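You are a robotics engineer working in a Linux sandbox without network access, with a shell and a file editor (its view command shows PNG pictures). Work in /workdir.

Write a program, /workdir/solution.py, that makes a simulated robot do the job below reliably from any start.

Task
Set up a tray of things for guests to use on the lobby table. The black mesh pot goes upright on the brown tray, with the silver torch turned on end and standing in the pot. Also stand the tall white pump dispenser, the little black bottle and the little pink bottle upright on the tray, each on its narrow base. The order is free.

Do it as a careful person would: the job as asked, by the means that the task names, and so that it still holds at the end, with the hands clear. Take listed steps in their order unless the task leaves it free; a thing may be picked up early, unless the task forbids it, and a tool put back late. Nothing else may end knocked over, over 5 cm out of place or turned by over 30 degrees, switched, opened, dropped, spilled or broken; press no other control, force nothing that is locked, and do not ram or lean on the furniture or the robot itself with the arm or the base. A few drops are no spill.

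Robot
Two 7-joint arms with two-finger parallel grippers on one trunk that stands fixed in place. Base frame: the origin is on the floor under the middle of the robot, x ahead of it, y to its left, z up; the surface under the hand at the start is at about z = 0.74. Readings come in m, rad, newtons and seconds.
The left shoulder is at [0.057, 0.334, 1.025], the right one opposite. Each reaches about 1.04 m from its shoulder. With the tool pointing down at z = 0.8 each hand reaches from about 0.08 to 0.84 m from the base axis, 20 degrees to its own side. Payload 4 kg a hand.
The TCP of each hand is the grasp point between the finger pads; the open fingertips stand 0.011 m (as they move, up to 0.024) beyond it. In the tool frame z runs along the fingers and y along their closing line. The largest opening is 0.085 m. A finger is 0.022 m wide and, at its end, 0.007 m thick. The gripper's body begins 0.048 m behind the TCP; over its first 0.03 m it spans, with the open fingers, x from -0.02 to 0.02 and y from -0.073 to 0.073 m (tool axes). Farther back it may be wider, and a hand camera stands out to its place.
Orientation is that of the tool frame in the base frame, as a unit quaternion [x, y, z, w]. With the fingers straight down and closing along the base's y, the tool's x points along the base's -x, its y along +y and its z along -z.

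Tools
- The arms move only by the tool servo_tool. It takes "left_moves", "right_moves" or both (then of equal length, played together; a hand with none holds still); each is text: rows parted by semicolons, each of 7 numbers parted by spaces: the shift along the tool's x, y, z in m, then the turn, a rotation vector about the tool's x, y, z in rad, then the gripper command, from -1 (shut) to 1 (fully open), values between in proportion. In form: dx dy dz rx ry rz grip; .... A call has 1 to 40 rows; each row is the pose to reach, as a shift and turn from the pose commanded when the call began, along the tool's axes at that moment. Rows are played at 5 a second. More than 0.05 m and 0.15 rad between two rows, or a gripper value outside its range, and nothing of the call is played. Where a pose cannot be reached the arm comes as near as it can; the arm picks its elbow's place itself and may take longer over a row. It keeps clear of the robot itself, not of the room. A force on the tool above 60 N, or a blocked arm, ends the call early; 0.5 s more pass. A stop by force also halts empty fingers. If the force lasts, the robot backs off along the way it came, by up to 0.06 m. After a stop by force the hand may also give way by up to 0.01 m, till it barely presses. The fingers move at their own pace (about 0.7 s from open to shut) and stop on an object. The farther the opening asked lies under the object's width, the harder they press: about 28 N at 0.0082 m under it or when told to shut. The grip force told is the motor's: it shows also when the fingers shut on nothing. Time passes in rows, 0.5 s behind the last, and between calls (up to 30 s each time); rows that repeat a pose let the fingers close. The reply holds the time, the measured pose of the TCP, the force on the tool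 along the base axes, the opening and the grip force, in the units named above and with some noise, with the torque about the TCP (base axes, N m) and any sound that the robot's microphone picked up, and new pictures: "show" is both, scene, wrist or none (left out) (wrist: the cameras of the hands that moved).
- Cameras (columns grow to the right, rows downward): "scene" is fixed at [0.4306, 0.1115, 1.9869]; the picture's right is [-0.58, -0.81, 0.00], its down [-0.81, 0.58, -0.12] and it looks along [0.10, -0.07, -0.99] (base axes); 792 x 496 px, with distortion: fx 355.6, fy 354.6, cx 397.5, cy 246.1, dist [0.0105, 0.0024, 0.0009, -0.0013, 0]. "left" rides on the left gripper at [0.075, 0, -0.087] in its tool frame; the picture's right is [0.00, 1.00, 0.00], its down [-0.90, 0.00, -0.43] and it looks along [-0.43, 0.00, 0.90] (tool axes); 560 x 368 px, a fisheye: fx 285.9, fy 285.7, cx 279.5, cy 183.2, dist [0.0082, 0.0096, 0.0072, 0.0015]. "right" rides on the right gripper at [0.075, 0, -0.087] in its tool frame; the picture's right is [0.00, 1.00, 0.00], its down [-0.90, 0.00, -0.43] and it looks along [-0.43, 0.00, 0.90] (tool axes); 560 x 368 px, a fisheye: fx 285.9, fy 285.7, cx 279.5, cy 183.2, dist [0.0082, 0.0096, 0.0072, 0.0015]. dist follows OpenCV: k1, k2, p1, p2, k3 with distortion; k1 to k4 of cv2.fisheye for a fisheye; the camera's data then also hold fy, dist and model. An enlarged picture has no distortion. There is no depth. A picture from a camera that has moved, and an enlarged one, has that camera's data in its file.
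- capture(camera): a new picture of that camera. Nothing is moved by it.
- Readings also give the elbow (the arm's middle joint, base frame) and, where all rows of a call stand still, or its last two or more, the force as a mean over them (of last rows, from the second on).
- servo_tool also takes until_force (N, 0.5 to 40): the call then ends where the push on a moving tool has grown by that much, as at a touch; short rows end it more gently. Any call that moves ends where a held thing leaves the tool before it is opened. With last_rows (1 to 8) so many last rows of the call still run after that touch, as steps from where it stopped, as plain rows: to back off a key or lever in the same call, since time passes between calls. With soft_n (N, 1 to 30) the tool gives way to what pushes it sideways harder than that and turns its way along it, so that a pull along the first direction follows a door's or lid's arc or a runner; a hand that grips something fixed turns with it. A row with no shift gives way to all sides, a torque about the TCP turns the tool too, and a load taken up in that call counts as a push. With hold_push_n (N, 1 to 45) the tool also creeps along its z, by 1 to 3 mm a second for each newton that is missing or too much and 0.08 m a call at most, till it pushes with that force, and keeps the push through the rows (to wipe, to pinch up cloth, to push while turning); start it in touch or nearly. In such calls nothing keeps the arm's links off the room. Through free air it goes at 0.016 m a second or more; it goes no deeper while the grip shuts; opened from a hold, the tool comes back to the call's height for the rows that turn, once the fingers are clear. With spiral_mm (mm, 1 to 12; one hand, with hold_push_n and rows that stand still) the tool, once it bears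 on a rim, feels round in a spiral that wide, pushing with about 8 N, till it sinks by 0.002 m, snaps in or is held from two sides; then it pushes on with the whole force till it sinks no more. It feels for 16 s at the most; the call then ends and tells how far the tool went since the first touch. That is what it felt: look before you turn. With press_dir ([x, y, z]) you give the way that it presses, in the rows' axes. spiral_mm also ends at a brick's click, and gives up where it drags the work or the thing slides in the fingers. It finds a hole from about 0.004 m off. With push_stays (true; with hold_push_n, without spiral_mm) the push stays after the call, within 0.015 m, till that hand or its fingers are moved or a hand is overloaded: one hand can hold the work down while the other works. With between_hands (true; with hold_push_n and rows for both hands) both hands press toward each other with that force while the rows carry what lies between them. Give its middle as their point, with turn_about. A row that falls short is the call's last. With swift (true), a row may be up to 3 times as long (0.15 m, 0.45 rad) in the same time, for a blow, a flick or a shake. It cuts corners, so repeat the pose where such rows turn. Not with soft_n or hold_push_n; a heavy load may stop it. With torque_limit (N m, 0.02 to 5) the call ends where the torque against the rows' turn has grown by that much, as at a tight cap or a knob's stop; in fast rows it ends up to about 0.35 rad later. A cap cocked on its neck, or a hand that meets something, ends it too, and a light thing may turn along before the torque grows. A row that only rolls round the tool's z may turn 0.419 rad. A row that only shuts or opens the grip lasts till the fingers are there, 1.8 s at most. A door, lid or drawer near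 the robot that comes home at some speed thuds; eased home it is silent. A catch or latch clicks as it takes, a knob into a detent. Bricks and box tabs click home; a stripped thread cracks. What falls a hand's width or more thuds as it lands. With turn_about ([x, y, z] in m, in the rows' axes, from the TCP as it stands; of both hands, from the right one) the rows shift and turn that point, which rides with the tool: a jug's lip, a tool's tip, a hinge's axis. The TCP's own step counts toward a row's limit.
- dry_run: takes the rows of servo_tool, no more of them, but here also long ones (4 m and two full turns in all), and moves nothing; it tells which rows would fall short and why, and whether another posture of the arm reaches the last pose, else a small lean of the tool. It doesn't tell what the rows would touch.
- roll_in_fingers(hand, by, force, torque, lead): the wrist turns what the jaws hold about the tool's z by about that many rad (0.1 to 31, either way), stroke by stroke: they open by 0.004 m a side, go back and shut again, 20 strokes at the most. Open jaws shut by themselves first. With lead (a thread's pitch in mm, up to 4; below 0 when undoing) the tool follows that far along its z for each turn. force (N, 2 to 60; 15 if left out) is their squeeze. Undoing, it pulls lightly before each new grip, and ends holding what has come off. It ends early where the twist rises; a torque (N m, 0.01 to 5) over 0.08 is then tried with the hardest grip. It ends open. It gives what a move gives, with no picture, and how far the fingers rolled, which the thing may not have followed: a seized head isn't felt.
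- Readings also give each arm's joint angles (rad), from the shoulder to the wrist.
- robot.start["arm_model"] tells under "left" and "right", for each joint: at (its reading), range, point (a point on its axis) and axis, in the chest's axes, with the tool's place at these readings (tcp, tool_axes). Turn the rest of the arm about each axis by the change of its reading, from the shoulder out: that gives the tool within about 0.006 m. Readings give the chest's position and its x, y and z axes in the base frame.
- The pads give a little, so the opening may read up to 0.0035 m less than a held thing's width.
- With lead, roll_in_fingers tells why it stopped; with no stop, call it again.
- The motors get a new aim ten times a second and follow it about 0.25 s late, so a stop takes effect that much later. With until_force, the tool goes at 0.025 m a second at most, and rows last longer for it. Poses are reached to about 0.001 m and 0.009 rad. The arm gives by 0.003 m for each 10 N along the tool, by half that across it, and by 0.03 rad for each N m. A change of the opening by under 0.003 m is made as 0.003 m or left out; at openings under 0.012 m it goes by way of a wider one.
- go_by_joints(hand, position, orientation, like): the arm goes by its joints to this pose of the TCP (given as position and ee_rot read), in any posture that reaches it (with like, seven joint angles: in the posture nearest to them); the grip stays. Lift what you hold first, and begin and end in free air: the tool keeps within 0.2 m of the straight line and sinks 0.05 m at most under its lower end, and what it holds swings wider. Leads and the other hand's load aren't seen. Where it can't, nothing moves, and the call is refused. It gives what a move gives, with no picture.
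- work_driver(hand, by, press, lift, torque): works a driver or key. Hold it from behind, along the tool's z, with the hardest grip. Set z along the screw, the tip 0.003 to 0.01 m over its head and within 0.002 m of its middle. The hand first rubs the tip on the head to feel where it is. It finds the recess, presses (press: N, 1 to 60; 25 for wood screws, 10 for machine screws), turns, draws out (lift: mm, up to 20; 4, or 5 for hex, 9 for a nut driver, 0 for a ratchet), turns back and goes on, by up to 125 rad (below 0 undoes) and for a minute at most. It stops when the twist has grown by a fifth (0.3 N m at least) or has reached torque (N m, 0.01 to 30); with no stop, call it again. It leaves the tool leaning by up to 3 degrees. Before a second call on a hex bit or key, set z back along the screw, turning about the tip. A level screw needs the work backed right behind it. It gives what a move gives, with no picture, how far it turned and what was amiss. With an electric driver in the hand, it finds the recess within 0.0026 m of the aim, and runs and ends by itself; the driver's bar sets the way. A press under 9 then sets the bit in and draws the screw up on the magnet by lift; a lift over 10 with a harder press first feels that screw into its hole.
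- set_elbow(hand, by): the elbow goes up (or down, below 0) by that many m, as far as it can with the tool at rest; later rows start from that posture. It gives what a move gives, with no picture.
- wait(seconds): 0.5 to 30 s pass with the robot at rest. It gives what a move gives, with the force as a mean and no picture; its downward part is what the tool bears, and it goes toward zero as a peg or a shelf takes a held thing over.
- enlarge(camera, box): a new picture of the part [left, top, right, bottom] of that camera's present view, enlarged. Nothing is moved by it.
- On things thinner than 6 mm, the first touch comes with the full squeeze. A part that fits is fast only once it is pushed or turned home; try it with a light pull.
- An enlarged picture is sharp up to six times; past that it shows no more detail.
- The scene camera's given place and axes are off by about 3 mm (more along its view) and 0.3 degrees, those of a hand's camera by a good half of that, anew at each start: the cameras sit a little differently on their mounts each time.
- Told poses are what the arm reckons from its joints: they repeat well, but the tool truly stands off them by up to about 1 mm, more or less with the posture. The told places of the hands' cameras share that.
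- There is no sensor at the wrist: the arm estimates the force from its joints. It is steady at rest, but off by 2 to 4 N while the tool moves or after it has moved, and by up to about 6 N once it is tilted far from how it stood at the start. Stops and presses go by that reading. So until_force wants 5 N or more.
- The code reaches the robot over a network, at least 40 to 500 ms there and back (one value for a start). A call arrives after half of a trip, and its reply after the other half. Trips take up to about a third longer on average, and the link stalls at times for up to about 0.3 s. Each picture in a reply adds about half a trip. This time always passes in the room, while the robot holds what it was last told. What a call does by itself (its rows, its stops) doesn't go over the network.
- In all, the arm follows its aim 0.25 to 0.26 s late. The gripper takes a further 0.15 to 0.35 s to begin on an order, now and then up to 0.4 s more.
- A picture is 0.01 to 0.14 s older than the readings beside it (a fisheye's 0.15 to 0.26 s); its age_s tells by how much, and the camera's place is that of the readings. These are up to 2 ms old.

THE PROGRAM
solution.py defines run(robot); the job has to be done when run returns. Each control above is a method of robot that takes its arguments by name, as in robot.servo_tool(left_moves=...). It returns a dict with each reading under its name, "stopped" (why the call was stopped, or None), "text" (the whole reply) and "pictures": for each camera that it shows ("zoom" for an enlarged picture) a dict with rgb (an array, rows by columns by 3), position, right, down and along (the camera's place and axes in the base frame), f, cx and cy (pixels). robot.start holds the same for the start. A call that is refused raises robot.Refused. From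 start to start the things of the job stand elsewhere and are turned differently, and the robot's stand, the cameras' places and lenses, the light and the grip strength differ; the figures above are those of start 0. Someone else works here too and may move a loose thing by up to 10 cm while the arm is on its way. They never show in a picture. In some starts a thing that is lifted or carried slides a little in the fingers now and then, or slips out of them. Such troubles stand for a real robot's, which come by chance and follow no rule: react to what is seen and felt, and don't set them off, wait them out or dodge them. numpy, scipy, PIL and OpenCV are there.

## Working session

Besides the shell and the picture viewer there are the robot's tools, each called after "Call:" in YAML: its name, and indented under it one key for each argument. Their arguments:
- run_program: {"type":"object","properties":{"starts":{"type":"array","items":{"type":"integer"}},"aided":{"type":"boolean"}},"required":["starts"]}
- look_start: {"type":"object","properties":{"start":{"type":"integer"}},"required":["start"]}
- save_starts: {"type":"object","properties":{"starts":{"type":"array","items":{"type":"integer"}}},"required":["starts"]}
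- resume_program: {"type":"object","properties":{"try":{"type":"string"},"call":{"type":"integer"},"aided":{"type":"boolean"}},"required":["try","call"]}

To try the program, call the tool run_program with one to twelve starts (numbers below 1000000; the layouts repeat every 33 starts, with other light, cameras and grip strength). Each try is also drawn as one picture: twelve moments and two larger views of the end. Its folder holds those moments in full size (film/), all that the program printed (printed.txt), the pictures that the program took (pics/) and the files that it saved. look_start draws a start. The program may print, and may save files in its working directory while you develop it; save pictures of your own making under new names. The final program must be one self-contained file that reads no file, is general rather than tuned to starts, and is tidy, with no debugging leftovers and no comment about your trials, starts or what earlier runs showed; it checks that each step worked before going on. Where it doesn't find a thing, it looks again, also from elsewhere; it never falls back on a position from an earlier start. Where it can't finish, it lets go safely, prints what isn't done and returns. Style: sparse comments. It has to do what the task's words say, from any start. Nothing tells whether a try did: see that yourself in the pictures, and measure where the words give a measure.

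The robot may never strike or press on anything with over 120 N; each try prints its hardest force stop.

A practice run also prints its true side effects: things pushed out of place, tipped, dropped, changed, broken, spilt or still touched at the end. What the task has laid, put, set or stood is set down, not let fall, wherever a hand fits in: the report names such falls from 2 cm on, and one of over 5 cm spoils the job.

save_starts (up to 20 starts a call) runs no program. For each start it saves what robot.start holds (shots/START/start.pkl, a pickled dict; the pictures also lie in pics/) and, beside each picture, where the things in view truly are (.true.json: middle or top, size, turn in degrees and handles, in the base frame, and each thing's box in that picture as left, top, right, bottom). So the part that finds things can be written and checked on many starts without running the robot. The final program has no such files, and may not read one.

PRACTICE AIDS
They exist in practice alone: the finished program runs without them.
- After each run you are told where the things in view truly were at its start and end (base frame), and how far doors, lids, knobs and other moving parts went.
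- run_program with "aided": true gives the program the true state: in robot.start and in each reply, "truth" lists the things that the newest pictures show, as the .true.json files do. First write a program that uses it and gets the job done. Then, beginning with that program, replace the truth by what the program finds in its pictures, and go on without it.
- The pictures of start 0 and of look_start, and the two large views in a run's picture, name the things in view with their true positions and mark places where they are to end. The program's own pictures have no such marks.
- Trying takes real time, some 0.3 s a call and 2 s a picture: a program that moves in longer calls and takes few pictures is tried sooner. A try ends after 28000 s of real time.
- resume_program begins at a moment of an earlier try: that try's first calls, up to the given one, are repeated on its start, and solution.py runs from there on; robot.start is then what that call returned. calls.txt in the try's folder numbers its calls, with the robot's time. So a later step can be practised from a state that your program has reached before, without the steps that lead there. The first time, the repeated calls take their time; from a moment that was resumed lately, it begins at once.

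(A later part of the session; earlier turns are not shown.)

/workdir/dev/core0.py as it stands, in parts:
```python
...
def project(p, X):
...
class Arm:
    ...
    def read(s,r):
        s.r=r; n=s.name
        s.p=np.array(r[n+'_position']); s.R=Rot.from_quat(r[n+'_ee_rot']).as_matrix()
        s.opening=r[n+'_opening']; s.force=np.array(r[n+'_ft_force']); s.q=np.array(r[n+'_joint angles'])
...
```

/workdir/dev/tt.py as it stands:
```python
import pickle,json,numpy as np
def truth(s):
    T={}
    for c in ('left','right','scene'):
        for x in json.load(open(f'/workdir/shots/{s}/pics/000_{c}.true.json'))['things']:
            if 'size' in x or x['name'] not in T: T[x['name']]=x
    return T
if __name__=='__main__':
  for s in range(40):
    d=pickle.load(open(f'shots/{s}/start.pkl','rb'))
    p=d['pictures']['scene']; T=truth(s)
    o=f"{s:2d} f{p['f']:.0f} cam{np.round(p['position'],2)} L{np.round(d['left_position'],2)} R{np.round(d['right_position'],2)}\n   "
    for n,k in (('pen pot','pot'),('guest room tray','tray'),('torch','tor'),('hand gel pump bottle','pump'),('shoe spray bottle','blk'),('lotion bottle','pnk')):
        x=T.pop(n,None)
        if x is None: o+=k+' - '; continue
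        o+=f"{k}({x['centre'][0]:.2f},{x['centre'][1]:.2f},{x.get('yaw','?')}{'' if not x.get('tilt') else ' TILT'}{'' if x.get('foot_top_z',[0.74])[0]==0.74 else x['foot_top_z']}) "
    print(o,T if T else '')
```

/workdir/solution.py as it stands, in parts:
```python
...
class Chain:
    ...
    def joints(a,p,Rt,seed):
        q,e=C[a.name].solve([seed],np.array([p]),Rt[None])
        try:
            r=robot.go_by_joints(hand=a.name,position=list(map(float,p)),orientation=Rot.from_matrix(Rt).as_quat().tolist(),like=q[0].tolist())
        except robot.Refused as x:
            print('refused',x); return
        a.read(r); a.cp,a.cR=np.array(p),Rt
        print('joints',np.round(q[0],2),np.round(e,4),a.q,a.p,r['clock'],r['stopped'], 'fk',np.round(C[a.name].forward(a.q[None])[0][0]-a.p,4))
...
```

View /workdir/v/a.png

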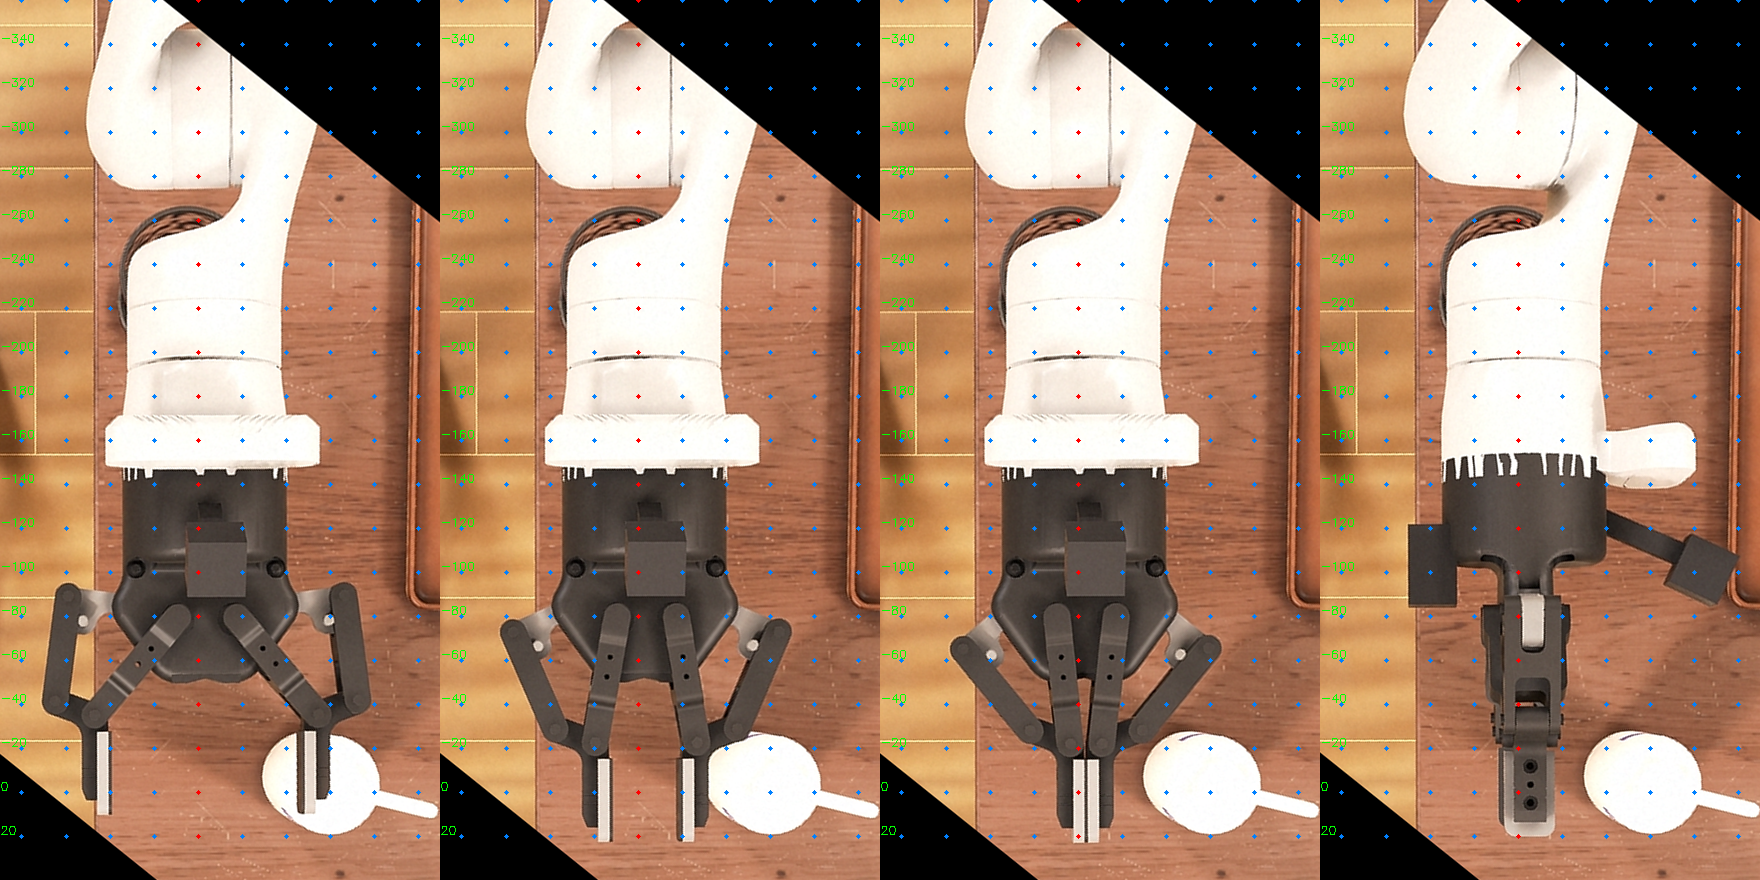

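```bash
cd /workdir; python3 - <<'E'
import sys,pickle,numpy as np
exec(open('dev/core0.py').read())
p=pickle.load(open('shots/0/start.pkl','rb'))['pictures']['scene']
def back(u,v,z):
    d=p['along']+(u-p['cx'])/p['f']*p['right']+(v-p['cy'])/p['fy']*p['down']; return np.round(p['position']+d*(z-p['position'][2])/d[2],3)
for n,u,v in (('mast',509,387),('plat',360,415),('plat',571,256),('base',566,302),('base',410,420),('tab',272,203),('tab',427,96),('tab',541,243),('tab',383,367)): print(n,back(u,v,0.74))
for z in (1.0,1.2,1.4,1.6): print(z, project(p,np.array([-0.04,0,z])))
E
cat > dev/p1_core.py <<'E'
"""Sets up the guest tray: pump dispenser, pot, torch in the pot, and the two little bottles."""
from collections import namedtuple
from itertools import product

import cv2
import numpy as np
from scipy.spatial.transform import Rotation

TABLE = 0.74
UP = np.array([0.0, 0.0, 1.0])
FULL_OPENING = 0.085


# ---------------------------------------------------------------- geometry

def norm(v):
    return np.linalg.norm(v, axis=-1)


def unit(v):
    v = np.asarray(v, float)
    return v / (norm(v)[..., None] + 1e-12)


def heading(angle):
    return np.stack([np.cos(angle), np.sin(angle), np.zeros_like(angle)], -1)


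def turn(vector):
    return Rotation.from_rotvec(vector).as_matrix()


def turn_of(matrix):
    return Rotation.from_matrix(matrix).as_rotvec()


def align(a, b):
    """The shortest turn that takes direction a to direction b."""
    c = np.cross(a, b)
    return turn(unit(c) * np.arctan2(norm(c), np.sum(a * b, -1))[..., None])


def across(axis):
    """Two directions square to an axis; the second is as near to straight up as can be."""
    u = unit(np.cross(UP, axis)) if abs(axis[2]) < 0.9 else unit(np.cross([0.0, 1.0, 0.0], axis))
    return u, np.cross(axis, u)


def beads(a, b, radius, count):
    return [(*point, radius) for point in np.linspace(a, b, count)]


# ---------------------------------------------------------------- the things

# All but the tray are round about one axis, which runs from the end that is to be down.
# outline: (height, radius, colour of the stretch that starts here); solid: (from, to, radius).
Shape = namedtuple('Shape', 'title outline solid width grips tilts')


def little_bottle(title, colour):
    outline = [(0, 0, colour), (0, .014, colour), (.003, .016, colour), (.013, .016, 'white'),
               (.055, .016, colour), (.063, .0157, colour), (.076, .009, 'white'),
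               (.077, .0108, 'white'), (.094, .0108, 'white'), (.095, 0, None)]
    return Shape(title, outline, [(0, .07, .016), (.07, .095, .011)], .032, [.057], [0, 20, 40, 55])


SHAPES = {
    'pump': Shape('the pump dispenser',
                  [(0, 0, 'white'), (0, .026, 'white'), (.004, .029, 'white'), (.092, .029, 'label'),
                   (.121, .029, 'white'), (.138, .029, 'white'), (.148, .023, 'white'),
                   (.155, .012, 'white'), (.171, .012, 'white'), (.1715, .004, 'white'),
                   (.191, .004, 'white'), (.192, .014, 'white'), (.2, .014, 'white'), (.202, 0, None)],
                  [(0, .15, .029), (.15, .202, .014), (.183, .199, .053)], .058, [.1, .115], [70, 80]),
    'pot': Shape('the mesh pot',
                 [(0, 0, 'black'), (0, .04, 'black'), (.008, .04, 'mesh'), (.092, .04, 'black'),
                  (.098, .04, 'black'), (.098, .037, None)],
                 [(0, .098, .04)], .003, [.091], [0, 15, 30]),
    'torch': Shape('the torch',
                   [(0, 0, 'silver'), (0, .0215, 'silver'), (.033, .022, 'silver'), (.045, .019, 'silver'),
                    (.062, .014, 'silver'), (.14, .0143, 'silver'), (.165, .013, 'silver'), (.167, 0, None)],
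                   [(0, .055, .022), (.055, .167, .0145)], .029, [.122], [35, 50, 65, 80]),
    'black': little_bottle('the black bottle', 'black'),
    'pink': little_bottle('the pink bottle', 'pink'),
    'bell': Shape('the desk bell',
                  [(0, .0425, 'black'), (.012, .0425, 'black'), (.013, .036, 'brass'), (.03, .033, 'brass'),
                   (.043, .021, 'brass'), (.05, .004, 'brass'), (.062, .004, 'brass'), (.062, 0, None)],
                  [(0, .062, .043)], None, [], []),
}
POT_WALL = 0.0385
POT_FLOOR = 0.004
TRAY_HALF = np.array([0.15, 0.10])
TRAY_RIM = 0.02
TRAY_FLOOR = 0.004


class Thing:
    def __init__(self, name, base, axis):
        self.name, self.shape = name, SHAPES[name]
        self.base, self.axis = np.array(base, float), unit(axis)
        self.length = self.shape.outline[-1][0]
        self.radius = self.shape.solid[0][2]

    @property
    def middle(self):
        return self.base + self.axis * self.length / 2

    @property
    def upright(self):
        return self.axis[2] > np.cos(np.radians(8))

    def to_tool(self, p, R):
        return Thing(self.name, (self.base - p) @ R, self.axis @ R)

    def from_tool(self, p, R):
        return Thing(self.name, p + R @ self.base, R @ self.axis)

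    def cylinders(self):
        return [(self.base + self.axis * (a + b) / 2, self.axis, (b - a) / 2, r) for a, b, r in self.shape.solid]

    def balls(self):
        """Small balls on rings round the thing, for checking its way past the others."""
        u, v = across(self.axis)
        ring = [u * np.cos(a) + v * np.sin(a) for a in np.arange(8) * np.pi / 4]
        return np.array([(*(self.base + self.axis * s + d * (r - .004)), .004) for a, b, r in self.shape.solid
                         for s in np.linspace(a + .004, b - .004, 1 + int((b - a) / .035 + .5)) for d in ring])


class Tray:
    def __init__(self, centre, yaw):
        self.centre, self.yaw = np.array(centre[:2], float), yaw
        self.axes = np.array([[np.cos(yaw), np.sin(yaw)], [-np.sin(yaw), np.cos(yaw)]])

    def inset(self, points):
        """How far points lie inside the tray's outer edge, seen from above."""
        d = np.abs((points[..., :2] - self.centre) @ self.axes.T) - TRAY_HALF
        return -(norm(np.maximum(d, 0)) + np.minimum(d.max(-1), 0))

    def floor(self, points):
        return TABLE + TRAY_FLOOR * (self.inset(points) > 0)

    def spots(self, radius, step=0.025):
        """Places on the flat of the tray where a thing of that radius stands clear of the rim."""
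        u, v = (np.linspace(-h, h, 1 + int(2 * h / step + .5)) for h in TRAY_HALF - radius - 0.026)
        flat = np.array(list(product(u, v))) @ self.axes + self.centre
        return np.column_stack([flat, np.full(len(flat), TABLE + TRAY_FLOOR)])


# ---------------------------------------------------------------- the robot's body

def finger_reach(opening):
    return 0.024 - 0.013 * (opening / FULL_OPENING) ** 2.4


def hand_balls(opening):
    """The hand as balls (x, y, z, radius) in the tool frame."""
    tip, half = finger_reach(opening), opening / 2
    balls = []
    for side in (-1, 1):
        for x in (-.006, .006):
            balls += beads((x, side * (half + .005), tip - .005), (x, side * (half + .007), tip - .032), .006, 4)
        for x in (-.009, .009):
            balls += beads((x, side * (half + .008), tip - .046), (x, side * .014, -.075), .011, 3)
        balls += beads((0, side * (half + .019), tip - .052), (0, side * .056, tip - .094), .015, 3)
        balls += [(0, side * .022, -.085, .022), (.058, side * .03, -.153, .021)]
    balls += [(0, 0, -.066, .017), (.078, 0, -.101, .021), (.05, 0, -.118, .012), (.058, 0, -.153, .021),
              (-.044, 0, -.095, .017), (-.044, 0, -.113, .017)]
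    return np.array(balls + beads((0, 0, -.122), (0, 0, -.24), .042, 4))


class Chain:
    """Kinematics of one arm, for many postures at once."""
    LINK_RADII = np.full(15, 0.06)

    def __init__(self, start, side):
        model = start['arm_model'][side]
        axes, origin = np.array(start['chest axes']), np.array(start['chest position'])
        self.zero = np.array(model['at'])
        self.low, self.high = np.array(model['range']).T
        self.points = np.array(model['point']) @ axes + origin
        self.axes = unit(np.array(model['axis']) @ axes)
        self.tcp = np.array(model['tcp']) @ axes + origin
        self.frame = Rotation.from_matrix((np.array(model['tool_axes']) @ axes).T).as_matrix()
        self.skews = [np.cross(np.eye(3), axis) for axis in self.axes]

    def forward(self, q):
        n = len(q)
        R, t = np.broadcast_to(np.eye(3), (n, 3, 3)), np.zeros((n, 3))
        points, axes = np.empty((n, 7, 3)), np.empty((n, 7, 3))
        for i, K in enumerate(self.skews):
            axes[:, i], points[:, i] = R @ self.axes[i], R @ self.points[i] + t
            a = (q[:, i] - self.zero[i])[:, None, None]
            R = R @ (np.eye(3) + np.sin(a) * K + (1 - np.cos(a)) * (K @ K))
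            t = points[:, i] - R @ self.points[i]
        return R @ self.tcp + t, R @ self.frame, points, axes

    def links(self, q):
        """Middles of balls along the upper arm and the forearm."""
        points = self.forward(q)[2]
        upper, fore = np.linspace(points[:, 1], points[:, 3], 8), np.linspace(points[:, 3], points[:, 5], 8)
        return np.concatenate([upper, fore[1:]]).transpose(1, 0, 2)

    def solve(self, q, p, R, rounds):
        """Least joint motion toward the poses, as the robot does it; also what is left of the error."""
        for _ in range(rounds):
            tcp, frame, points, axes = self.forward(q)
            error = np.concatenate([p - tcp, 0.3 * turn_of(R @ frame.transpose(0, 2, 1))], 1)
            J = np.concatenate([np.cross(axes, tcp[:, None] - points), 0.3 * axes], 2)
            step = (J @ np.linalg.solve(J.transpose(0, 2, 1) @ J + 1e-4 * np.eye(6), error[..., None]))[..., 0]
            step *= np.minimum(1, 0.3 / (np.abs(step).max(1, keepdims=True) + 1e-9))
            q = np.clip(q + step, self.low, self.high)
        return q, norm(error)

    def posture(self, p, R):
        """Elbow-up postures for the poses."""
        reach = p - 0.31 * R[:, :, 2] - self.points[1]
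        q = np.tile([0, 0.4, 0, 1.6, 0, 0.6, 0], (len(p), 1))
        q[:, 0] = np.arctan2(reach[:, 1], reach[:, 0]) * np.sign(self.axes[0, 2])
        _, frame, _, axes = self.forward(q)
        camera = (align(R[:, :, 2], frame[:, :, 2]) @ R)[:, :, 0]
        q[:, 6] = np.arctan2(np.sum(np.cross(frame[:, :, 0], camera) * axes[:, 6], 1),
                             np.sum(frame[:, :, 0] * camera, 1))
        return self.solve(q, p, R, 20)

    def strain(self, q):
        """A cost that grows near the joints' ends, with a stretched arm and with a low elbow."""
        room = np.minimum(q - self.low, self.high - q)
        room[:, 3] = np.minimum(q[:, 3] - 0.15, 2 * (self.high[3] - q[:, 3]))
        elbow = self.forward(q)[2][:, 3, 2]
        return (np.sum(np.maximum(0, 1 - room / 0.5) ** 2, 1) * 3 + 100 * (room.min(1) < 0.06)
                + 10 * np.maximum(0, 1.15 - elbow))
E
cat > dev/p3_plan.py <<'E'


# ---------------------------------------------------------------- planning

HOVER = 1.03
CARRY = TABLE + TRAY_RIM + 0.018
TRUNK = [(np.array([-.04, 0, 1.3]), UP, .6, .05), (np.array([.06, .33, .9]), UP, .18, .055),
         (np.array([.06, -.33, .9]), UP, .18, .055)]
SPACING = {'pump': .075, 'pot': .06, 'black': .04, 'pink': .04}

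Grasp = namedtuple('Grasp', 'arm style p R posture way')


def jaw_opening(thing):
    """How far the fingers stand open when they go round a thing."""
    return {'pump': FULL_OPENING, 'pot': .032}.get(thing.name, .062)


def grasp_pose(thing, style, toward):
    """The tool's pose for a grip; it leans from the thing's axis in the direction toward."""
    height, tilt, camera, wall = style
    z = np.sin(tilt) * toward - np.cos(tilt) * thing.axis
    x = camera * (np.cos(tilt) * toward + np.sin(tilt) * thing.axis)
    y = np.cross(z, x)
    return thing.base + thing.axis * height + y * wall * POT_WALL, np.column_stack([x, y, z])


def grasp_at(thing, style, toward, floor):
    """As grasp_pose, raised as far as keeps the fingertips off the floor."""
    p, R = grasp_pose(thing, style, toward)
    lowest = p[2] + finger_reach(thing.shape.width) * R[2, 2] - 0.011 * abs(R[2, 0])
    return p + UP * max(0, floor + 0.0035 - lowest), R


def grasp_styles(thing):
    walls = (-1, 1) if thing.name == 'pot' else (0,)
    cameras = (1,) if thing.name == 'pump' else (1, -1)
    tilts = [35, 45] if thing.name == 'pot' and not thing.upright else thing.shape.tilts
    return [(height, np.radians(tilt), camera, wall) for height, tilt, camera, wall
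            in product(thing.shape.grips, tilts, cameras, walls) if tilt or camera > 0]


def grasp_directions(thing):
    u, v = across(thing.axis)
    if abs(thing.axis[2]) < 0.9:
        return [-v]
    return [u * np.cos(a) + v * np.sin(a) for a in np.radians(np.arange(0, 360, 12))]


def standoff(thing):
    return {'pump': .1, 'pot': .085}.get(thing.name, .1)


def raised(p, R):
    """Over p, with the whole hand above all that stands on the table."""
    high = p.copy()
    high[..., 2] = np.maximum(p[..., 2], HOVER + 0.04 * (R[..., 2, 0] < -0.3))
    return high


def crowding(gap):
    return 4 * np.maximum(0, 1 - gap / 0.04) ** 2 + 100 * (gap < 0.006)


class Planner:
    """Rates tool poses and paths among the things as they were last seen."""

    def __init__(self, tray, things, leave_out):
        self.tray = tray
        self.others = [t for t in things.values() if t.name != leave_out]
        self.cylinders = TRUNK + [c for t in self.others for c in t.cylinders()]

    def gap(self, centres, radii):
        """Per row of balls, the least distance to a thing, the tray's rim or the table."""
        height = centres[..., 2] - TABLE
        rim = np.hypot(np.maximum(np.abs(self.tray.inset(centres) - .005) - .005, 0),
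                       np.maximum(height - TRAY_RIM, 0))
        least = np.minimum(rim + 0.006, 2 * (height - radii) + radii + 0.024)
        for middle, axis, half, radius in self.cylinders:
            d = centres - middle
            along = d @ axis
            out = np.sqrt(np.maximum(np.einsum('...i,...i', d, d) - along ** 2, 0)) - radius
            least = np.minimum(least, np.hypot(np.maximum(out, 0), np.maximum(np.abs(along) - half, 0)))
        return (least - radii).min(-1)

    def tool_gap(self, p, R, balls):
        return self.gap(p[:, None] + balls[:, :3] @ R.transpose(0, 2, 1), balls[:, 3])

    def rate_ends(self, arm, thing, p, R):
        """Cost and posture of poses where the open hand goes round the thing or leaves it."""
        balls = hand_balls(jaw_opening(thing))
        back = p - R[:, :, 2] * standoff(thing)
        high = raised(back, R)
        gap = np.min([self.tool_gap(at, R, balls) for at in
                      (p, (2 * p + back) / 3, (p + 2 * back) / 3, back, (2 * back + high) / 3)], 0)
        cost, q = crowding(gap), np.zeros((len(p), 7))
        ok = cost < 100
        if ok.any():
            q[ok], miss = arm.chain.posture(p[ok], R[ok])
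            for at in (p, back, high):
                reached, miss = arm.chain.solve(q[ok], at[ok], R[ok], 6)
                gap = self.gap(arm.chain.links(reached)[:, 3:], Chain.LINK_RADII[3:])
                cost[ok] += (arm.chain.strain(reached) + crowding(gap)) / 2 + 100 * (miss > 0.002)
        return cost, q

    def rate_paths(self, arm, q, paths, balls, free):
        """Follows paths of equally many poses; balls[i] are checked on leg i, the tool is free on legs in free."""
        ps, Rs = (np.array([[pose[k] for pose in path] for path in paths]) for k in (0, 1))
        gap, strain, travel, miss = np.ones(len(q)), np.zeros(len(q)), np.zeros(len(q)), np.zeros(len(q))
        for leg in range(ps.shape[1] - 1):
            shift = ps[:, leg + 1] - ps[:, leg]
            swing = turn_of(Rs[:, leg].transpose(0, 2, 1) @ Rs[:, leg + 1])
            count = int(max(norm(shift).max() / 0.03, norm(swing).max() / 0.15)) + 1
            for t in np.arange(1, count + 1) / count:
                p, R = ps[:, leg] + shift * t, Rs[:, leg] @ turn(swing * t)
                reached, error = arm.chain.solve(q, p, R, 3)
                travel, q, miss = travel + norm(reached - q), reached, np.maximum(miss, error)
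                strain = np.maximum(strain, arm.chain.strain(q))
                gap = np.minimum(gap, self.gap(arm.chain.links(q)[:, 3:], Chain.LINK_RADII[3:]))
                if leg in free:
                    gap = np.minimum(gap, self.gap(p[:, None] + balls[..., :3] @ R.transpose(0, 2, 1), balls[..., 3]))
        return crowding(gap) + strain + 0.15 * travel + 100 * (miss > 0.003)

    @staticmethod
    def stands(held, spots):
        """Tool poses that stand the held thing upright on the spots, from all sides."""
        level = align(held.axis, UP)
        Rs = turn(np.outer(np.radians(np.arange(0, 360, 12)), UP)) @ level
        R = np.tile(Rs, (len(spots), 1, 1))
        index = np.repeat(np.arange(len(spots)), len(Rs))
        return spots[index] - R @ held.base, R, index

    def carry_paths(self, held, p0, R0, p1, R1):
        """Ways to carry the held thing, the lowest and straightest first, each with its own cost."""
        start, end = held.from_tool(p0, R0), held.from_tool(p1, R1)
        lowest = min(start.base[2], (start.base + start.axis * held.length)[2])
        lowest -= held.radius * np.sqrt(max(0, 1 - start.axis[2] ** 2))
        over = max(CARRY, end.base[2] + (SHAPES['pot'].solid[0][1] + 0.02) * (held.name == 'torch'))
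        aside = unit(np.cross(UP, p1 - p0))
        middle = R0 @ turn(turn_of(R0.T @ R1) / 2)
        for rise, offset in [(0, 0), (0, .07), (0, -.07), (0, .15), (0, -.15), (.09, 0), (.19, 0)]:
            a = p0 + UP * max(0, CARRY + rise - lowest)
            b = p1 + UP * (max(over, CARRY + rise) - end.base[2])
            via = (a + b) / 2 + aside * offset
            if start.axis[2] < 0.9:
                a[2] = max(a[2], min(b[2], TABLE + 0.1))
                via[2] = max(a[2], b[2])
            yield [(p0, R0), (a, R0), (via, middle), (b, R1), (p1, R1)], 12 * rise + 4 * abs(offset)

    def rate_carries(self, arm, jobs):
        """The cheapest way for each job (held thing, posture, start pose, end pose)."""
        paths, costs, qs, balls = [], [], [], []
        for held, q, start, end in jobs:
            load = np.vstack([hand_balls(held.shape.width), held.balls()])
            for path, cost in self.carry_paths(held, *start, *end):
                paths.append(path), costs.append(cost), qs.append(q), balls.append(load)
        total = costs + self.rate_paths(arm, np.array(qs), paths, np.array(balls), free=(1, 2))
        total = total.reshape(len(jobs), -1)
        return [(row.min(), paths[i * len(row) + row.argmin()]) for i, row in enumerate(total)]

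    def plan_carry(self, arm, held, spots, spot_costs):
        """The path that takes what the arm holds to one of the spots, or None."""
        p, R, index = self.stands(held, spots)
        cost, q = self.rate_ends(arm, held, p, R)
        cost += spot_costs[index]
        order = [i for i in np.argsort(cost + 0.25 * norm(q - arm.q))[:16] if cost[i] < 50]
        if not order:
            return None
        rated = self.rate_carries(arm, [(held, arm.q, (arm.p, arm.R), (p[i], R[i])) for i in order])
        total, path = min(((cost[i] + c, path) for i, (c, path) in zip(order, rated)), key=lambda x: x[0])
        return path if total < 50 else None

    def plan_grasp(self, arms, thing, spots, spot_costs):
        """The grasp from which the thing is best stood on one of the spots, or None."""
        floor = self.tray.floor(thing.middle)
        plans = []
        for arm in arms:
            pairs = []
            for style in grasp_styles(thing):
                poses = [grasp_at(thing, style, toward, floor) for toward in grasp_directions(thing)]
                p0, R0 = (np.array(x) for x in zip(*poses))
                take, q0 = self.rate_ends(arm, thing, p0, R0)
                if take.min() > 50:
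                    continue
                take += 0.6 * style[1] * thing.upright * (thing.name != 'pump') + 0.5 * (style[2] < 0)
                held = thing.to_tool(p0[0], R0[0])
                p1, R1, index = self.stands(held, spots)
                put, q1 = self.rate_ends(arm, thing, p1, R1)
                ends = take[:, None] + put + spot_costs[index]
                guess = ends + 0.25 * norm(q0[:, None] - q1)
                for i in np.argsort(guess.min(1))[:4]:
                    for j in np.argsort(guess[i])[:1 if thing.upright else 4]:
                        pairs.append((guess[i, j], ends[i, j], style, (held, q0[i], poses[i], (p1[j], R1[j]))))
            pairs = [pair for pair in sorted(pairs, key=lambda x: x[0])[:14] if pair[0] < 50]
            if pairs:
                rated = self.rate_carries(arm, [pair[3] for pair in pairs])
                plans += [(ends + cost, Grasp(arm, style, *job[2], job[1], path))
                          for (_, ends, style, job), (cost, path) in zip(pairs, rated)]
        cost, grasp = min(plans, key=lambda x: x[0], default=(100, None))
        return grasp if cost < 50 else None


def choose_spots(name, tray, things, waiting):
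    """Spots on the tray for a thing, with costs that leave room for the things still waiting."""
    names = [name] + [n for n in waiting if n != name and n in SPACING]
    fixed = [t for t in things.values() if t.name not in names and tray.inset(t.middle) > -0.03]
    liking = {'pump': (-6, 1), 'pot': (1, -3), 'black': (1.5, 1.5), 'pink': (1.5, 1.5)}

    def squeeze(distance, wanted):
        return 30 * np.maximum(0, wanted + 0.01 - distance) + 300 * np.maximum(0, wanted - 0.025 - distance)

    grids, total = [], 0
    for i, n in enumerate(names):
        spots = tray.spots(SHAPES[n].solid[0][2], 0.025 if i == 0 else 0.05)
        cost = (spots[:, :2] - tray.centre) @ liking[n]
        for other in fixed:
            for end in (other.base, other.middle, other.base + other.axis * other.length):
                cost = cost + squeeze(norm((spots - end)[:, :2]), SPACING[n] + SPACING.get(other.name, .04)) / 3
        shape = [-1 if k == i else 1 for k in range(len(names))]
        grids.append(spots.reshape(*shape, 3))
        total = total + cost.reshape(shape)
        for k in range(i):
            total = total + squeeze(norm(grids[i] - grids[k]), SPACING[n] + SPACING[names[k]])
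    cost = total.reshape(len(total), -1).min(1)
    spots, chosen = grids[0].reshape(-1, 3), []
    for i in np.argsort(cost):
        if len(chosen) < 6 and all(norm(spots[i] - spots[k]) > 0.04 for k in chosen):
            chosen.append(i)
    return spots[chosen], 2 * (cost[chosen] - cost.min())
E
cat > dev/test_plan.py <<'E'
import sys,time,pickle; sys.path.insert(0,'/workdir/dev')
from tt import truth
exec(open('/workdir/dev/p1_core.py').read()); exec(open('/workdir/dev/p3_plan.py').read())
NAMES={'pen pot':'pot','torch':'torch','hand gel pump bottle':'pump','shoe spray bottle':'black','lotion bottle':'pink','desk bell':'bell'}
class A: pass
def world(s):
    T=truth(s); things={}
    for k,n in NAMES.items():
        if k not in T: continue
        c=np.array(T[k]['centre'])
        if n=='torch':
            a=-heading(np.radians(T[k]['yaw'])); a[2]=-0.052; a=unit(a); things[n]=Thing(n,c-[0,0,.0045]-a*.0835,a)
        else: things[n]=Thing(n,[c[0],c[1],TABLE],UP)
    t=T['guest room tray']; return Tray(t['centre'],np.radians(t['yaw'])),things
if __name__=='__main__':
  for s in map(int,sys.argv[1:]):
    st=pickle.load(open(f'/workdir/shots/{s}/start.pkl','rb')); arms=[]
    for n in ('left','right'):
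        a=A(); a.side=n; a.chain=Chain(st,n); arms.append(a)
    tray,things=world(s); wait=['pump','pot','torch','black','pink']; o=f'{s:2d}'; t0=time.time()
    while wait:
        for n in wait:
            if n=='torch':
                if 'pot' in wait: continue
                spots,c=things['pot'].base[None]+UP*POT_FLOOR,np.zeros(1)
            else: spots,c=choose_spots(n,tray,things,wait)
            P=Planner(tray,things,n); g=P.plan_grasp(arms,things[n],spots,c)
            if g is not None: break
            o+=f' | {n} NONE'
        if g is None: break
        held=things[n].to_tool(g.p,g.R); things[n]=held.from_tool(*g.way[-1]); wait.remove(n)
        gap=min(P.tool_gap(p[None],R[None],hand_balls(jaw_opening(held)))[0] for p,R in (g.way[0],g.way[-1]))
        o+=f' | {n} {g.arm.side[0]} t{np.degrees(g.style[1]):.0f} c{g.style[2]} h{(g.way[3][0]-g.way[4][0])[2]*100:.0f} g{gap*1000:.0f}'
    print(o,f'{time.time()-t0:.0f}s',flush=True)
E
export OMP_NUM_THREADS=1 OPENBLAS_NUM_THREADS=1; (python3 dev/test_plan.py $(seq 0 16) > dev/o1.txt 2>&1 & python3 dev/test_plan.py $(seq 17 32) > dev/o2.txt 2>&1; wait); cat dev/o1.txt dev/o2.txt
```

```text
mast [-0.051 -0.005  0.74 ]
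plat [0.168 0.454 0.74 ]
plat [ 0.172 -0.455  0.74 ]
base [ 0.058 -0.34   0.74 ]
base [0.058 0.328 0.74 ]
tab [0.947 0.295 0.74 ]
tab [ 0.953 -0.4    0.74 ]
tab [ 0.27  -0.399  0.74 ]
tab [0.25  0.302 0.74 ]
1.0 [536.05199636 411.93072402]
1.2 [573.49241868 444.84163635]
1.4 [639.06827835 502.62173635]
1.6 [786.46178616 633.19342085]
 0 | pump r t70 c1 h3 g79 | pot l t15 c1 h3 g61 | torch r t65 c1 h12 g10 | black r t20 c1 h3 g27 | pink r t40 c1 h3 g21 4s
 1 | pump l t70 c1 h3 g64 | pot l t15 c1 h3 g61 | torch l t80 c1 h12 g13 | black l t20 c1 h3 g32 | pink l t40 c1 h3 g28 5s
 2 | pump l t70 c1 h3 g86 | pot l t15 c1 h3 g58 | torch l t80 c1 h12 g13 | black r t40 c1 h3 g36 | pink l t40 c1 h3 g27 5s
 3 | pump r t70 c1 h3 g79 | pot l t15 c1 h3 g48 | torch l t80 c1 h12 g13 | black r t20 c1 h3 g35 | pink l t20 c1 h3 g27 5s
 4 | pump r t80 c1 h3 g91 | pot l t15 c1 h3 g40 | torch r t65 c1 h12 g10 | black l t20 c1 h3 g36 | pink r t20 c1 h3 g27 5s
 5 | pump l t70 c1 h3 g76 | pot l t15 c1 h3 g60 | torch l t80 c-1 h12 g13 | black r t20 c1 h3 g36 | pink l t20 c1 h3 g27 5s
 6 | pump r t70 c1 h3 g80 | pot l t15 c1 h3 g57 | torch l t80 c1 h12 g13 | black r t40 c1 h3 g27 | pink l t20 c1 h3 g34 5s
 7 | pump r t70 c1 h3 g56 | pot r t15 c1 h3 g51 | torch l t80 c-1 h12 g13 | black r t40 c1 h3 g27 | pink l t20 c1 h3 g36 5s
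 8 | pump l t70 c1 h3 g75 | pot r t15 c1 h3 g55 | torch l t80 c-1 h12 g9 | black l t20 c1 h3 g36 | pink r t40 c1 h3 g27 5s
 9 | pump r t70 c1 h3 g47 | pot l t15 c1 h3 g58 | torch NONE | black r t40 c1 h3 g27 | torch NONE | pink r t20 c1 h3 g34 | torch NONE 5s
10 | pump l t70 c1 h3 g42 | pot l t15 c1 h3 g50 | torch r t80 c1 h12 g13 | black l t20 c1 h3 g36 | pink r t40 c1 h3 g28 5s
11 | pump r t70 c1 h3 g53 | pot l t15 c1 h3 g56 | torch r t80 c1 h12 g13 | black r t40 c1 h3 g40 | pink r t20 c1 h3 g20 5s
12 | pump r t70 c1 h3 g41 | pot r t15 c1 h3 g50 | torch l t80 c-1 h12 g13 | black l t20 c1 h3 g36 | pink l t40 c1 h3 g27 5s
13 | pump l t70 c1 h3 g77 | pot l t15 c1 h3 g64 | torch r t80 c1 h12 g13 | black l t40 c1 h3 g28 | pink r t40 c1 h3 g33 5s
14 | pump l t70 c1 h3 g47 | pot l t15 c1 h3 g64 | torch l t50 c1 h12 g8 | black l t20 c1 h3 g36 | pink l t40 c1 h3 g29 5s
15 | pump l t70 c1 h3 g80 | pot r t15 c1 h3 g56 | torch l t80 c1 h12 g13 | black r t40 c1 h3 g27 | pink r t20 c1 h3 g36 5s
16 | pump l t70 c1 h3 g85 | pot l t15 c1 h3 g41 | torch l t80 c1 h12 g13 | black r t40 c1 h3 g27 | pink l t40 c1 h3 g32 4s
17 | pump r t70 c1 h3 g77 | pot l t15 c1 h3 g43 | torch l t80 c1 h12 g13 | black l t20 c1 h3 g27 | pink r t20 c1 h22 g30 5s
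18 | pump l t70 c1 h3 g43 | pot l t15 c1 h3 g41 | torch r t80 c-1 h12 g13 | black r t20 c1 h3 g35 | pink r t20 c1 h3 g27 4s
19 | pump l t70 c1 h3 g76 | pot l t15 c1 h3 g57 | torch l t80 c-1 h12 g13 | black r t40 c1 h3 g28 | pink l t20 c1 h3 g36 5s
20 | pump l t70 c1 h3 g65 | pot r t15 c1 h3 g57 | torch l t80 c1 h12 g13 | black r t20 c-1 h3 g27 | pink l t20 c1 h3 g34 5s
21 | pump r t70 c1 h3 g79 | pot r t15 c1 h3 g42 | torch l t80 c1 h12 g13 | black l t20 c1 h3 g27 | pink r t20 c1 h3 g17 5s
22 | pump l t70 c1 h3 g68 | pot l t15 c1 h3 g45 | torch r t80 c-1 h12 g13 | black r t40 c1 h3 g33 | pink l t40 c1 h3 g28 5s
23 | pump l t70 c1 h3 g64 | pot l t15 c1 h3 g43 | torch l t35 c1 h12 g7 | black l t40 c1 h3 g27 | pink l t20 c1 h3 g24 5s
24 | pump r t70 c1 h3 g58 | pot l t15 c1 h3 g57 | torch l t50 c1 h12 g8 | black l t40 c1 h3 g27 | pink l t20 c1 h3 g30 5s
25 | pump r t70 c1 h3 g28 | pot l t15 c1 h3 g57 | torch l t80 c1 h12 g13 | black r t20 c1 h3 g34 | pink r t20 c1 h3 g27 5s
26 | pump l t70 c1 h3 g42 | pot l t15 c1 h3 g44 | torch l t65 c1 h12 g10 | black r t40 c1 h3 g32 | pink r t40 c1 h3 g27 5s
27 | pump l t70 c1 h3 g52 | pot l t15 c1 h3 g40 | torch l t65 c1 h12 g10 | black r t40 c1 h3 g41 | pink l t20 c1 h3 g27 5s
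28 | pump r t70 c1 h3 g43 | pot l t15 c1 h3 g58 | torch r t65 c1 h12 g10 | black r t40 c1 h3 g27 | pink l t20 c1 h3 g34 5s
29 | pump l t70 c1 h3 g76 | pot r t15 c1 h3 g48 | torch r t80 c1 h12 g13 | black l t20 c1 h3 g27 | pink r t20 c1 h3 g27 5s
30 | pump r t70 c1 h3 g61 | pot l t15 c1 h3 g40 | torch r t80 c1 h12 g13 | black r t20 c1 h3 g35 | pink l t20 c1 h3 g27 5s
31 | pump l t70 c1 h3 g91 | pot l t15 c1 h3 g57 | torch l t80 c1 h12 g13 | black r t40 c1 h3 g20 | pink l t20 c1 h3 g36 5s
32 | pump r t80 c1 h3 g75 | pot r t15 c1 h3 g40 | torch l t65 c1 h12 g10 | black r t40 c1 h3 g40 | pink r t20 c1 h3 g27 5s
```

```bash
cd /workdir; python3 - <<'E'
import re
s=open('dev/p1_core.py').read()
s=s.replace('''    balls = []
    for side in (-1, 1):
        for x in (-.006, .006):
            balls += beads((x, side * (half + .005), tip - .005), (x, side * (half + .007), tip - .032), .006, 4)
''','''    balls = []
    for side, x in product((-1, 1), (-.006, .006)):
        balls += beads((x, side * (half + .005), tip - .005), (x, side * (half + .007), tip - .032), .006, 4)
    for side in (-1, 1):
''').replace('"""The hand as balls (x, y, z, radius) in the tool frame."""','"""The hand as balls (x, y, z, radius) in the tool frame, the fingers first."""').replace("FULL_OPENING = 0.085\n","FULL_OPENING = 0.085\nFINGER_BALLS = 16\n")
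open('dev/p1_core.py','w').write(s)
s=open('dev/p3_plan.py').read()
s=s.replace('''        least = np.minimum(rim + 0.006, 2 * (height - radii) + radii + 0.024)
''','''        floor = 2 * height - radii
        floor[..., :FINGER_BALLS] += 0.04
        least = np.minimum(rim + 0.004, floor)
''')
s=s.replace('''def raised(p, R):
    """Over p, with the whole hand above all that stands on the table."""
    high = p.copy()
    high[..., 2] = np.maximum(p[..., 2], HOVER + 0.04 * (R[..., 2, 0] < -0.3))
    return high
''','''def raised(chain, p, R):
    """Over p, drawn in to stay within reach, with the whole hand well above all that stands on the table."""
    high = p.copy()
    high[..., 2] = np.maximum(p[..., 2], HOVER + 0.04 * np.maximum(0, -R[..., 2, 0]))
    wrist = high - 0.31 * R[..., :, 2] - chain.points[1]
    beyond = norm(wrist[..., :2]) - np.sqrt(0.68 ** 2 - wrist[..., 2] ** 2)
    return high - unit(wrist * [1, 1, 0]) * np.maximum(0, beyond)[..., None]
''').replace("HOVER = 1.03","HOVER = 1.08").replace("high = raised(back, R)","high = raised(arm.chain, back, R)")
s=s.replace("(p, (2 * p + back) / 3, (p + 2 * back) / 3, back, (2 * back + high) / 3)], 0)","(*np.linspace(p, back, 4), *np.linspace(back, high, 6)[1:4])], 0)")
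open('dev/p3_plan.py','w').write(s)
E
cat > dev/p4_arm.py <<'E'


# ---------------------------------------------------------------- moving

class Arm:
    def __init__(self, robot, side):
        self.robot, self.side = robot, side
        self.chain = Chain(robot.start, side)
        self.grip, self.parked, self.stopped = 1.0, False, None
        self.read(robot.start)
        self.aim = self.p, self.R

    def read(self, reply):
        self.p = np.array(reply[f'{self.side}_position'])
        self.R = Rotation.from_quat(reply[f'{self.side}_ee_rot']).as_matrix()
        self.q = np.array(reply[f'{self.side}_joint angles'])
        self.opening = reply[f'{self.side}_opening']
        self.force = np.array(reply[f'{self.side}_ft_force'])

    def at(self, p, R, slack=0.004):
        return norm(self.p - p) < slack and norm(turn_of(self.R.T @ R)) < 10 * slack

    def play(self, poses, **options):
        """Plays the poses as rows; tells whether the last one was reached."""
        self.parked = False
        for first in range(0, len(poses), 40):
            part, (p0, R0) = poses[first:first + 40], self.aim
            rows = '; '.join(' '.join(f'{x:.5f}' for x in (*(p - p0) @ R0, *turn_of(R0.T @ R), self.grip))
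                             for p, R in part)
            reply = self.robot.servo_tool(**{f'{self.side}_moves': rows}, **options)
            self.read(reply)
            self.stopped = reply['stopped']
            if self.stopped or not self.at(*part[-1], slack=0.015):
                self.aim = self.p, self.R
                return False
            self.aim = part[-1]
        return True

    def follow(self, waypoints, stride=0.04, swing=0.13, **options):
        """Goes through the poses on straight lines, easing in and out of each."""
        poses, (p0, R0) = [], self.aim
        for p1, R1 in waypoints:
            vector = turn_of(R0.T @ R1)
            count = int(np.pi / 2 * max(norm(p1 - p0) / stride, norm(vector) / swing)) + 1
            for t in (1 - np.cos(np.arange(1, count + 1) * np.pi / count)) / 2:
                poses.append((p0 + (p1 - p0) * t, R0 @ turn(vector * t)))
            p0, R0 = p1, R1
        return self.play(poses + poses[-1:], **options)

    def lower(self, depth, force):
        """Goes straight down, slowly; tells whether it met something."""
        p, R = self.aim
        steps = np.linspace(0, depth, int(depth / 0.0016) + 2)[1:]
        return not self.play([(p - UP * step, R) for step in steps], until_force=force)

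    def set_opening(self, width):
        self.grip = 2 * width / FULL_OPENING - 1
        self.play([self.aim] * 4)

    def go(self, p, R, posture):
        """Travels through free air by the joints."""
        try:
            reply = self.robot.go_by_joints(hand=self.side, position=p.tolist(), like=posture.tolist(),
                                            orientation=Rotation.from_matrix(R).as_quat().tolist())
        except self.robot.Refused:
            return False
        self.read(reply)
        self.parked, arrived = False, self.at(p, R, slack=0.01)
        self.aim = (p, R) if arrived else (self.p, self.R)
        return arrived

    def rise(self):
        p, R = self.aim
        high = raised(self.chain, p, R)
        if high[2] > p[2] + 0.005:
            self.follow([((p + high) / 2 * UP + p * (1 - UP), R), (high, R)])

    def park(self):
        """Goes beside the table, out of the way of the cameras and of the other arm."""
        if self.parked:
            return
        self.rise()
        sign = 1 if self.side == 'left' else -1
        p = np.array([0.25, sign * 0.62, 1.13])
        R = turn(UP * sign * 1.0) @ np.diag([1.0, -1.0, -1.0])
        posture = self.chain.posture(p[None], R[None])[0][0]
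        self.parked = self.go(p, R, posture) or self.follow([(p, R)])

    def body(self):
        """The arm and hand as balls in the base frame."""
        hand = hand_balls(self.opening)
        hand[:, :3] = self.p + hand[:, :3] @ self.R.T
        column = beads(self.chain.points[1] - UP * 0.27, self.chain.points[1], 0.05, 6)
        return np.vstack([hand, np.column_stack([self.chain.links(self.q[None])[0], Chain.LINK_RADII]), column])
E
cat > dev/aided.py <<'E'


import pickle, time
NAMES={'pen pot':'pot','torch':'torch','hand gel pump bottle':'pump','shoe spray bottle':'black','lotion bottle':'pink','desk bell':'bell'}
np.set_printoptions(precision=3,suppress=True,linewidth=160)
class Job:
    def __init__(s,robot):
        s.robot=robot; s.arms=[Arm(robot,n) for n in ('left','right')]; s.things={}; s.log=[]; s.T={}
        s.truth(robot.start)
    def truth(s,r):
        for t in r['truth']:
            if 'size' not in t: continue
            s.T[t['name']]=t
            if t['name']=='guest room tray': s.tray=Tray(t['centre'],np.radians(t['yaw']))
            n=NAMES.get(t['name'])
            if not n: continue
            c=np.array(t['centre']); L=SHAPES[n].outline[-1][0]
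            if n=='torch' and t['tilt']<20:
                a=-heading(np.radians(t['yaw'])); a[2]=-0.052; a=unit(a); s.things[n]=Thing(n,c-[0,0,.0045]-a*.0835,a)
            else: s.things[n]=Thing(n,c-UP*L/2,UP)
    def look(s,tag,name,cams):
        for cam in cams:
            if cam in('tiles','overview'):
                p=s.robot.start['pictures']['scene']
                d=np.array([[x,y,z] for x in (.17,1.0) for y in (-.46,.46) for z in (.74,)])-p['position']
                u=np.stack([d@p['right'],d@p['down']],1)/(d@p['along'])[:,None]*p['f']+[p['cx'],p['cy']]
                lo,hi=np.clip(u.min(0),0,[792,496]),np.clip(u.max(0),0,[792,496])
                boxes=[[*lo,*hi]] if cam=='overview' else [[*(lo+(hi-lo)*k*.44),*(lo+(hi-lo)*(k*.44+.56))] for k in np.array([[0,0],[1,0],[0,1],[1,1]])]
                rs=[s.robot.enlarge(camera='scene',box=[int(x) for x in b]) for b in boxes]; pics=[r['pictures']['zoom'] for r in rs]; r=rs[-1]
            else:
                r=s.robot.capture(camera=cam); pics=[r['pictures'][cam]]
            s.truth(r)
            s.log.append(dict(tag=tag,name=name,cam=cam,pics=pics,truth=dict(s.T),fresh=[t['name'] for t in r['truth']],arms={a.side:(a.p,a.R,a.q,a.opening) for a in s.arms}))
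    def raw(s,n): return s.T[[k for k,v in NAMES.items() if v==n][0]]
    def rel(s,a,n):
        t=s.raw(n); return f"rel {(np.array(t['centre'])-a.p)@a.R} tilt {t['tilt']} yaw {t['yaw']} foot {t['foot_top_z'][0]} op {a.opening} F {a.force} {a.stopped or ''}"
    def spots(s,n,wait):
        if n=='torch': return s.things['pot'].base[None]+UP*POT_FLOOR,np.zeros(1)
        return choose_spots(n,s.tray,s.things,wait)
    def transfer(s,n,wait):
        old=s.things[n]; g=Planner(s.tray,s.things,n).plan_grasp(s.arms,old,*s.spots(n,wait))
        if g is None: print(n,'no plan'); return False
        a=g.arm; print(n,a.side,np.round(g.style,2))
        for b in s.arms:
            if b is not a: b.park()
        back=g.p-g.R[:,2]*standoff(old); high=raised(a.chain,back,g.R); q=g.posture[None]
        for at in (back,high): q,_=a.chain.solve(q,at[None],g.R[None],8)
        a.rise()
        if not a.go(high,g.R,q[0]): print('go failed'); return False
        a.set_opening(jaw_opening(old))
        for tag,p in (('high',high),('back',back),('grasp',g.p)):
            if tag!='high' and not a.follow([(p,g.R)],stride=0.04 if tag=='back' else 0.02): print('short',tag,a.stopped,a.p-p)
            s.look(tag,n,[a.side]+['overview']*(tag=='high'))
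            if norm(s.things[n].middle-old.middle)>0.004:
                print(' MOVED at',tag,s.things[n].middle-old.middle); a.follow([(back,g.R)]*(tag=='grasp')+[(high,g.R)]); return None
        a.set_opening(0); s.look('shut',n,[a.side]); print(' shut',s.rel(a,n))
        held=s.things[n].to_tool(a.p,a.R) if n!='torch' else old.to_tool(g.p,g.R)
        path=Planner(s.tray,s.things,n).plan_carry(a,held,*s.spots(n,wait)) or g.way
        for tag,pose in zip(('lift','via','over'),path[1:4]):
            ok=a.follow([pose],stride=0.03); s.look(tag,n,[a.side]+['overview']*(tag=='over')); print(' ',tag,ok,s.rel(a,n))
            if a.stopped: a.set_opening(FULL_OPENING); a.rise(); return False
        p,R=path[-1]
        a.follow([(p+UP*0.018,R)],stride=0.02); s.look('low',n,[a.side])
        hit=a.lower(0.026,6); s.look('down',n,[a.side]); print('  down',hit,'dz %.4f'%(a.p[2]-p[2]),s.rel(a,n))
        a.set_opening(jaw_opening(old)); p,R=a.aim
        a.follow([(p-R[:,2]*standoff(old),R)],stride=0.025); s.look('left',n,[a.side]); print('  left',s.raw(n)['centre'],s.raw(n)['tilt'],s.raw(n)['foot_top_z'])
        a.rise(); return True
    def run(s):
        for a in s.arms: a.park()
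        s.look('survey',None,['tiles','overview'])
        wait=['pump','pot','torch','black','pink']
        for k in range(9):
            if not wait: break
            r=s.transfer(wait[0],wait)
            if r is not None: wait.pop(0)
        for a in s.arms: a.park()
        s.look('end',None,['tiles','overview'])
        pickle.dump((s.log,{k:v for k,v in s.robot.start.items() if k!='truth'}),open('log.pkl','wb'))
def run(robot): Job(robot).run()
E
export OMP_NUM_THREADS=1 OPENBLAS_NUM_THREADS=1; (python3 dev/test_plan.py $(seq 0 16) > dev/o1.txt 2>&1 & python3 dev/test_plan.py $(seq 17 32) > dev/o2.txt 2>&1; wait); cat dev/o1.txt dev/o2.txt | grep -o "^..\||\s torch[^|]*\|torch[^|]*\|[a-z]* NONE" | paste -sd' ' | fold -w 200; cat dev/p1_core.py dev/p3_plan.py dev/p4_arm.py dev/aided.py > solution.py; df -h /workdir | tail -1
```

```text
 0 torch r t65 c1 h12 g10   1 torch r t65 c1 h12 g10   2 torch l t80 c1 h12 g13   3 torch l t80 c1 h12 g13   4 torch r t65 c1 h12 g10   5 torch l t80 c-1 h12 g13   6 torch l t80 c1 h12 g13   7 torch l
 t80 c-1 h12 g13   8 torch l t80 c-1 h12 g9   9 torch NONE  torch NONE  torch NONE 6s 10 torch r t80 c1 h12 g13  11 torch r t80 c1 h12 g13  12 torch l t80 c-1 h12 g13  13 torch r t80 c1 h12 g13  14 to
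rch l t65 c1 h12 g10  15 torch l t80 c1 h12 g13  16 torch l t80 c1 h12 g13  17 torch l t80 c1 h12 g13  18 torch r t80 c-1 h12 g13  19 torch r t80 c1 h12 g13  20 torch l t80 c1 h12 g13  21 torch l t80 
c1 h12 g13  22 torch r t80 c-1 h12 g13  23 torch NONE  torch NONE  torch NONE 6s 24 torch l t50 c-1 h12 g8  25 torch l t80 c1 h12 g13  26 torch l t65 c1 h12 g10  27 torch l t65 c1 h12 g10  28 torch r 
t80 c1 h12 g13  29 torch r t80 c1 h12 g13  30 torch r t80 c1 h12 g13  31 torch l t80 c1 h12 g13  32 torch l t65 c1 h12 g10 
/dev/vda        252G  1.6G   80G   2% /
```

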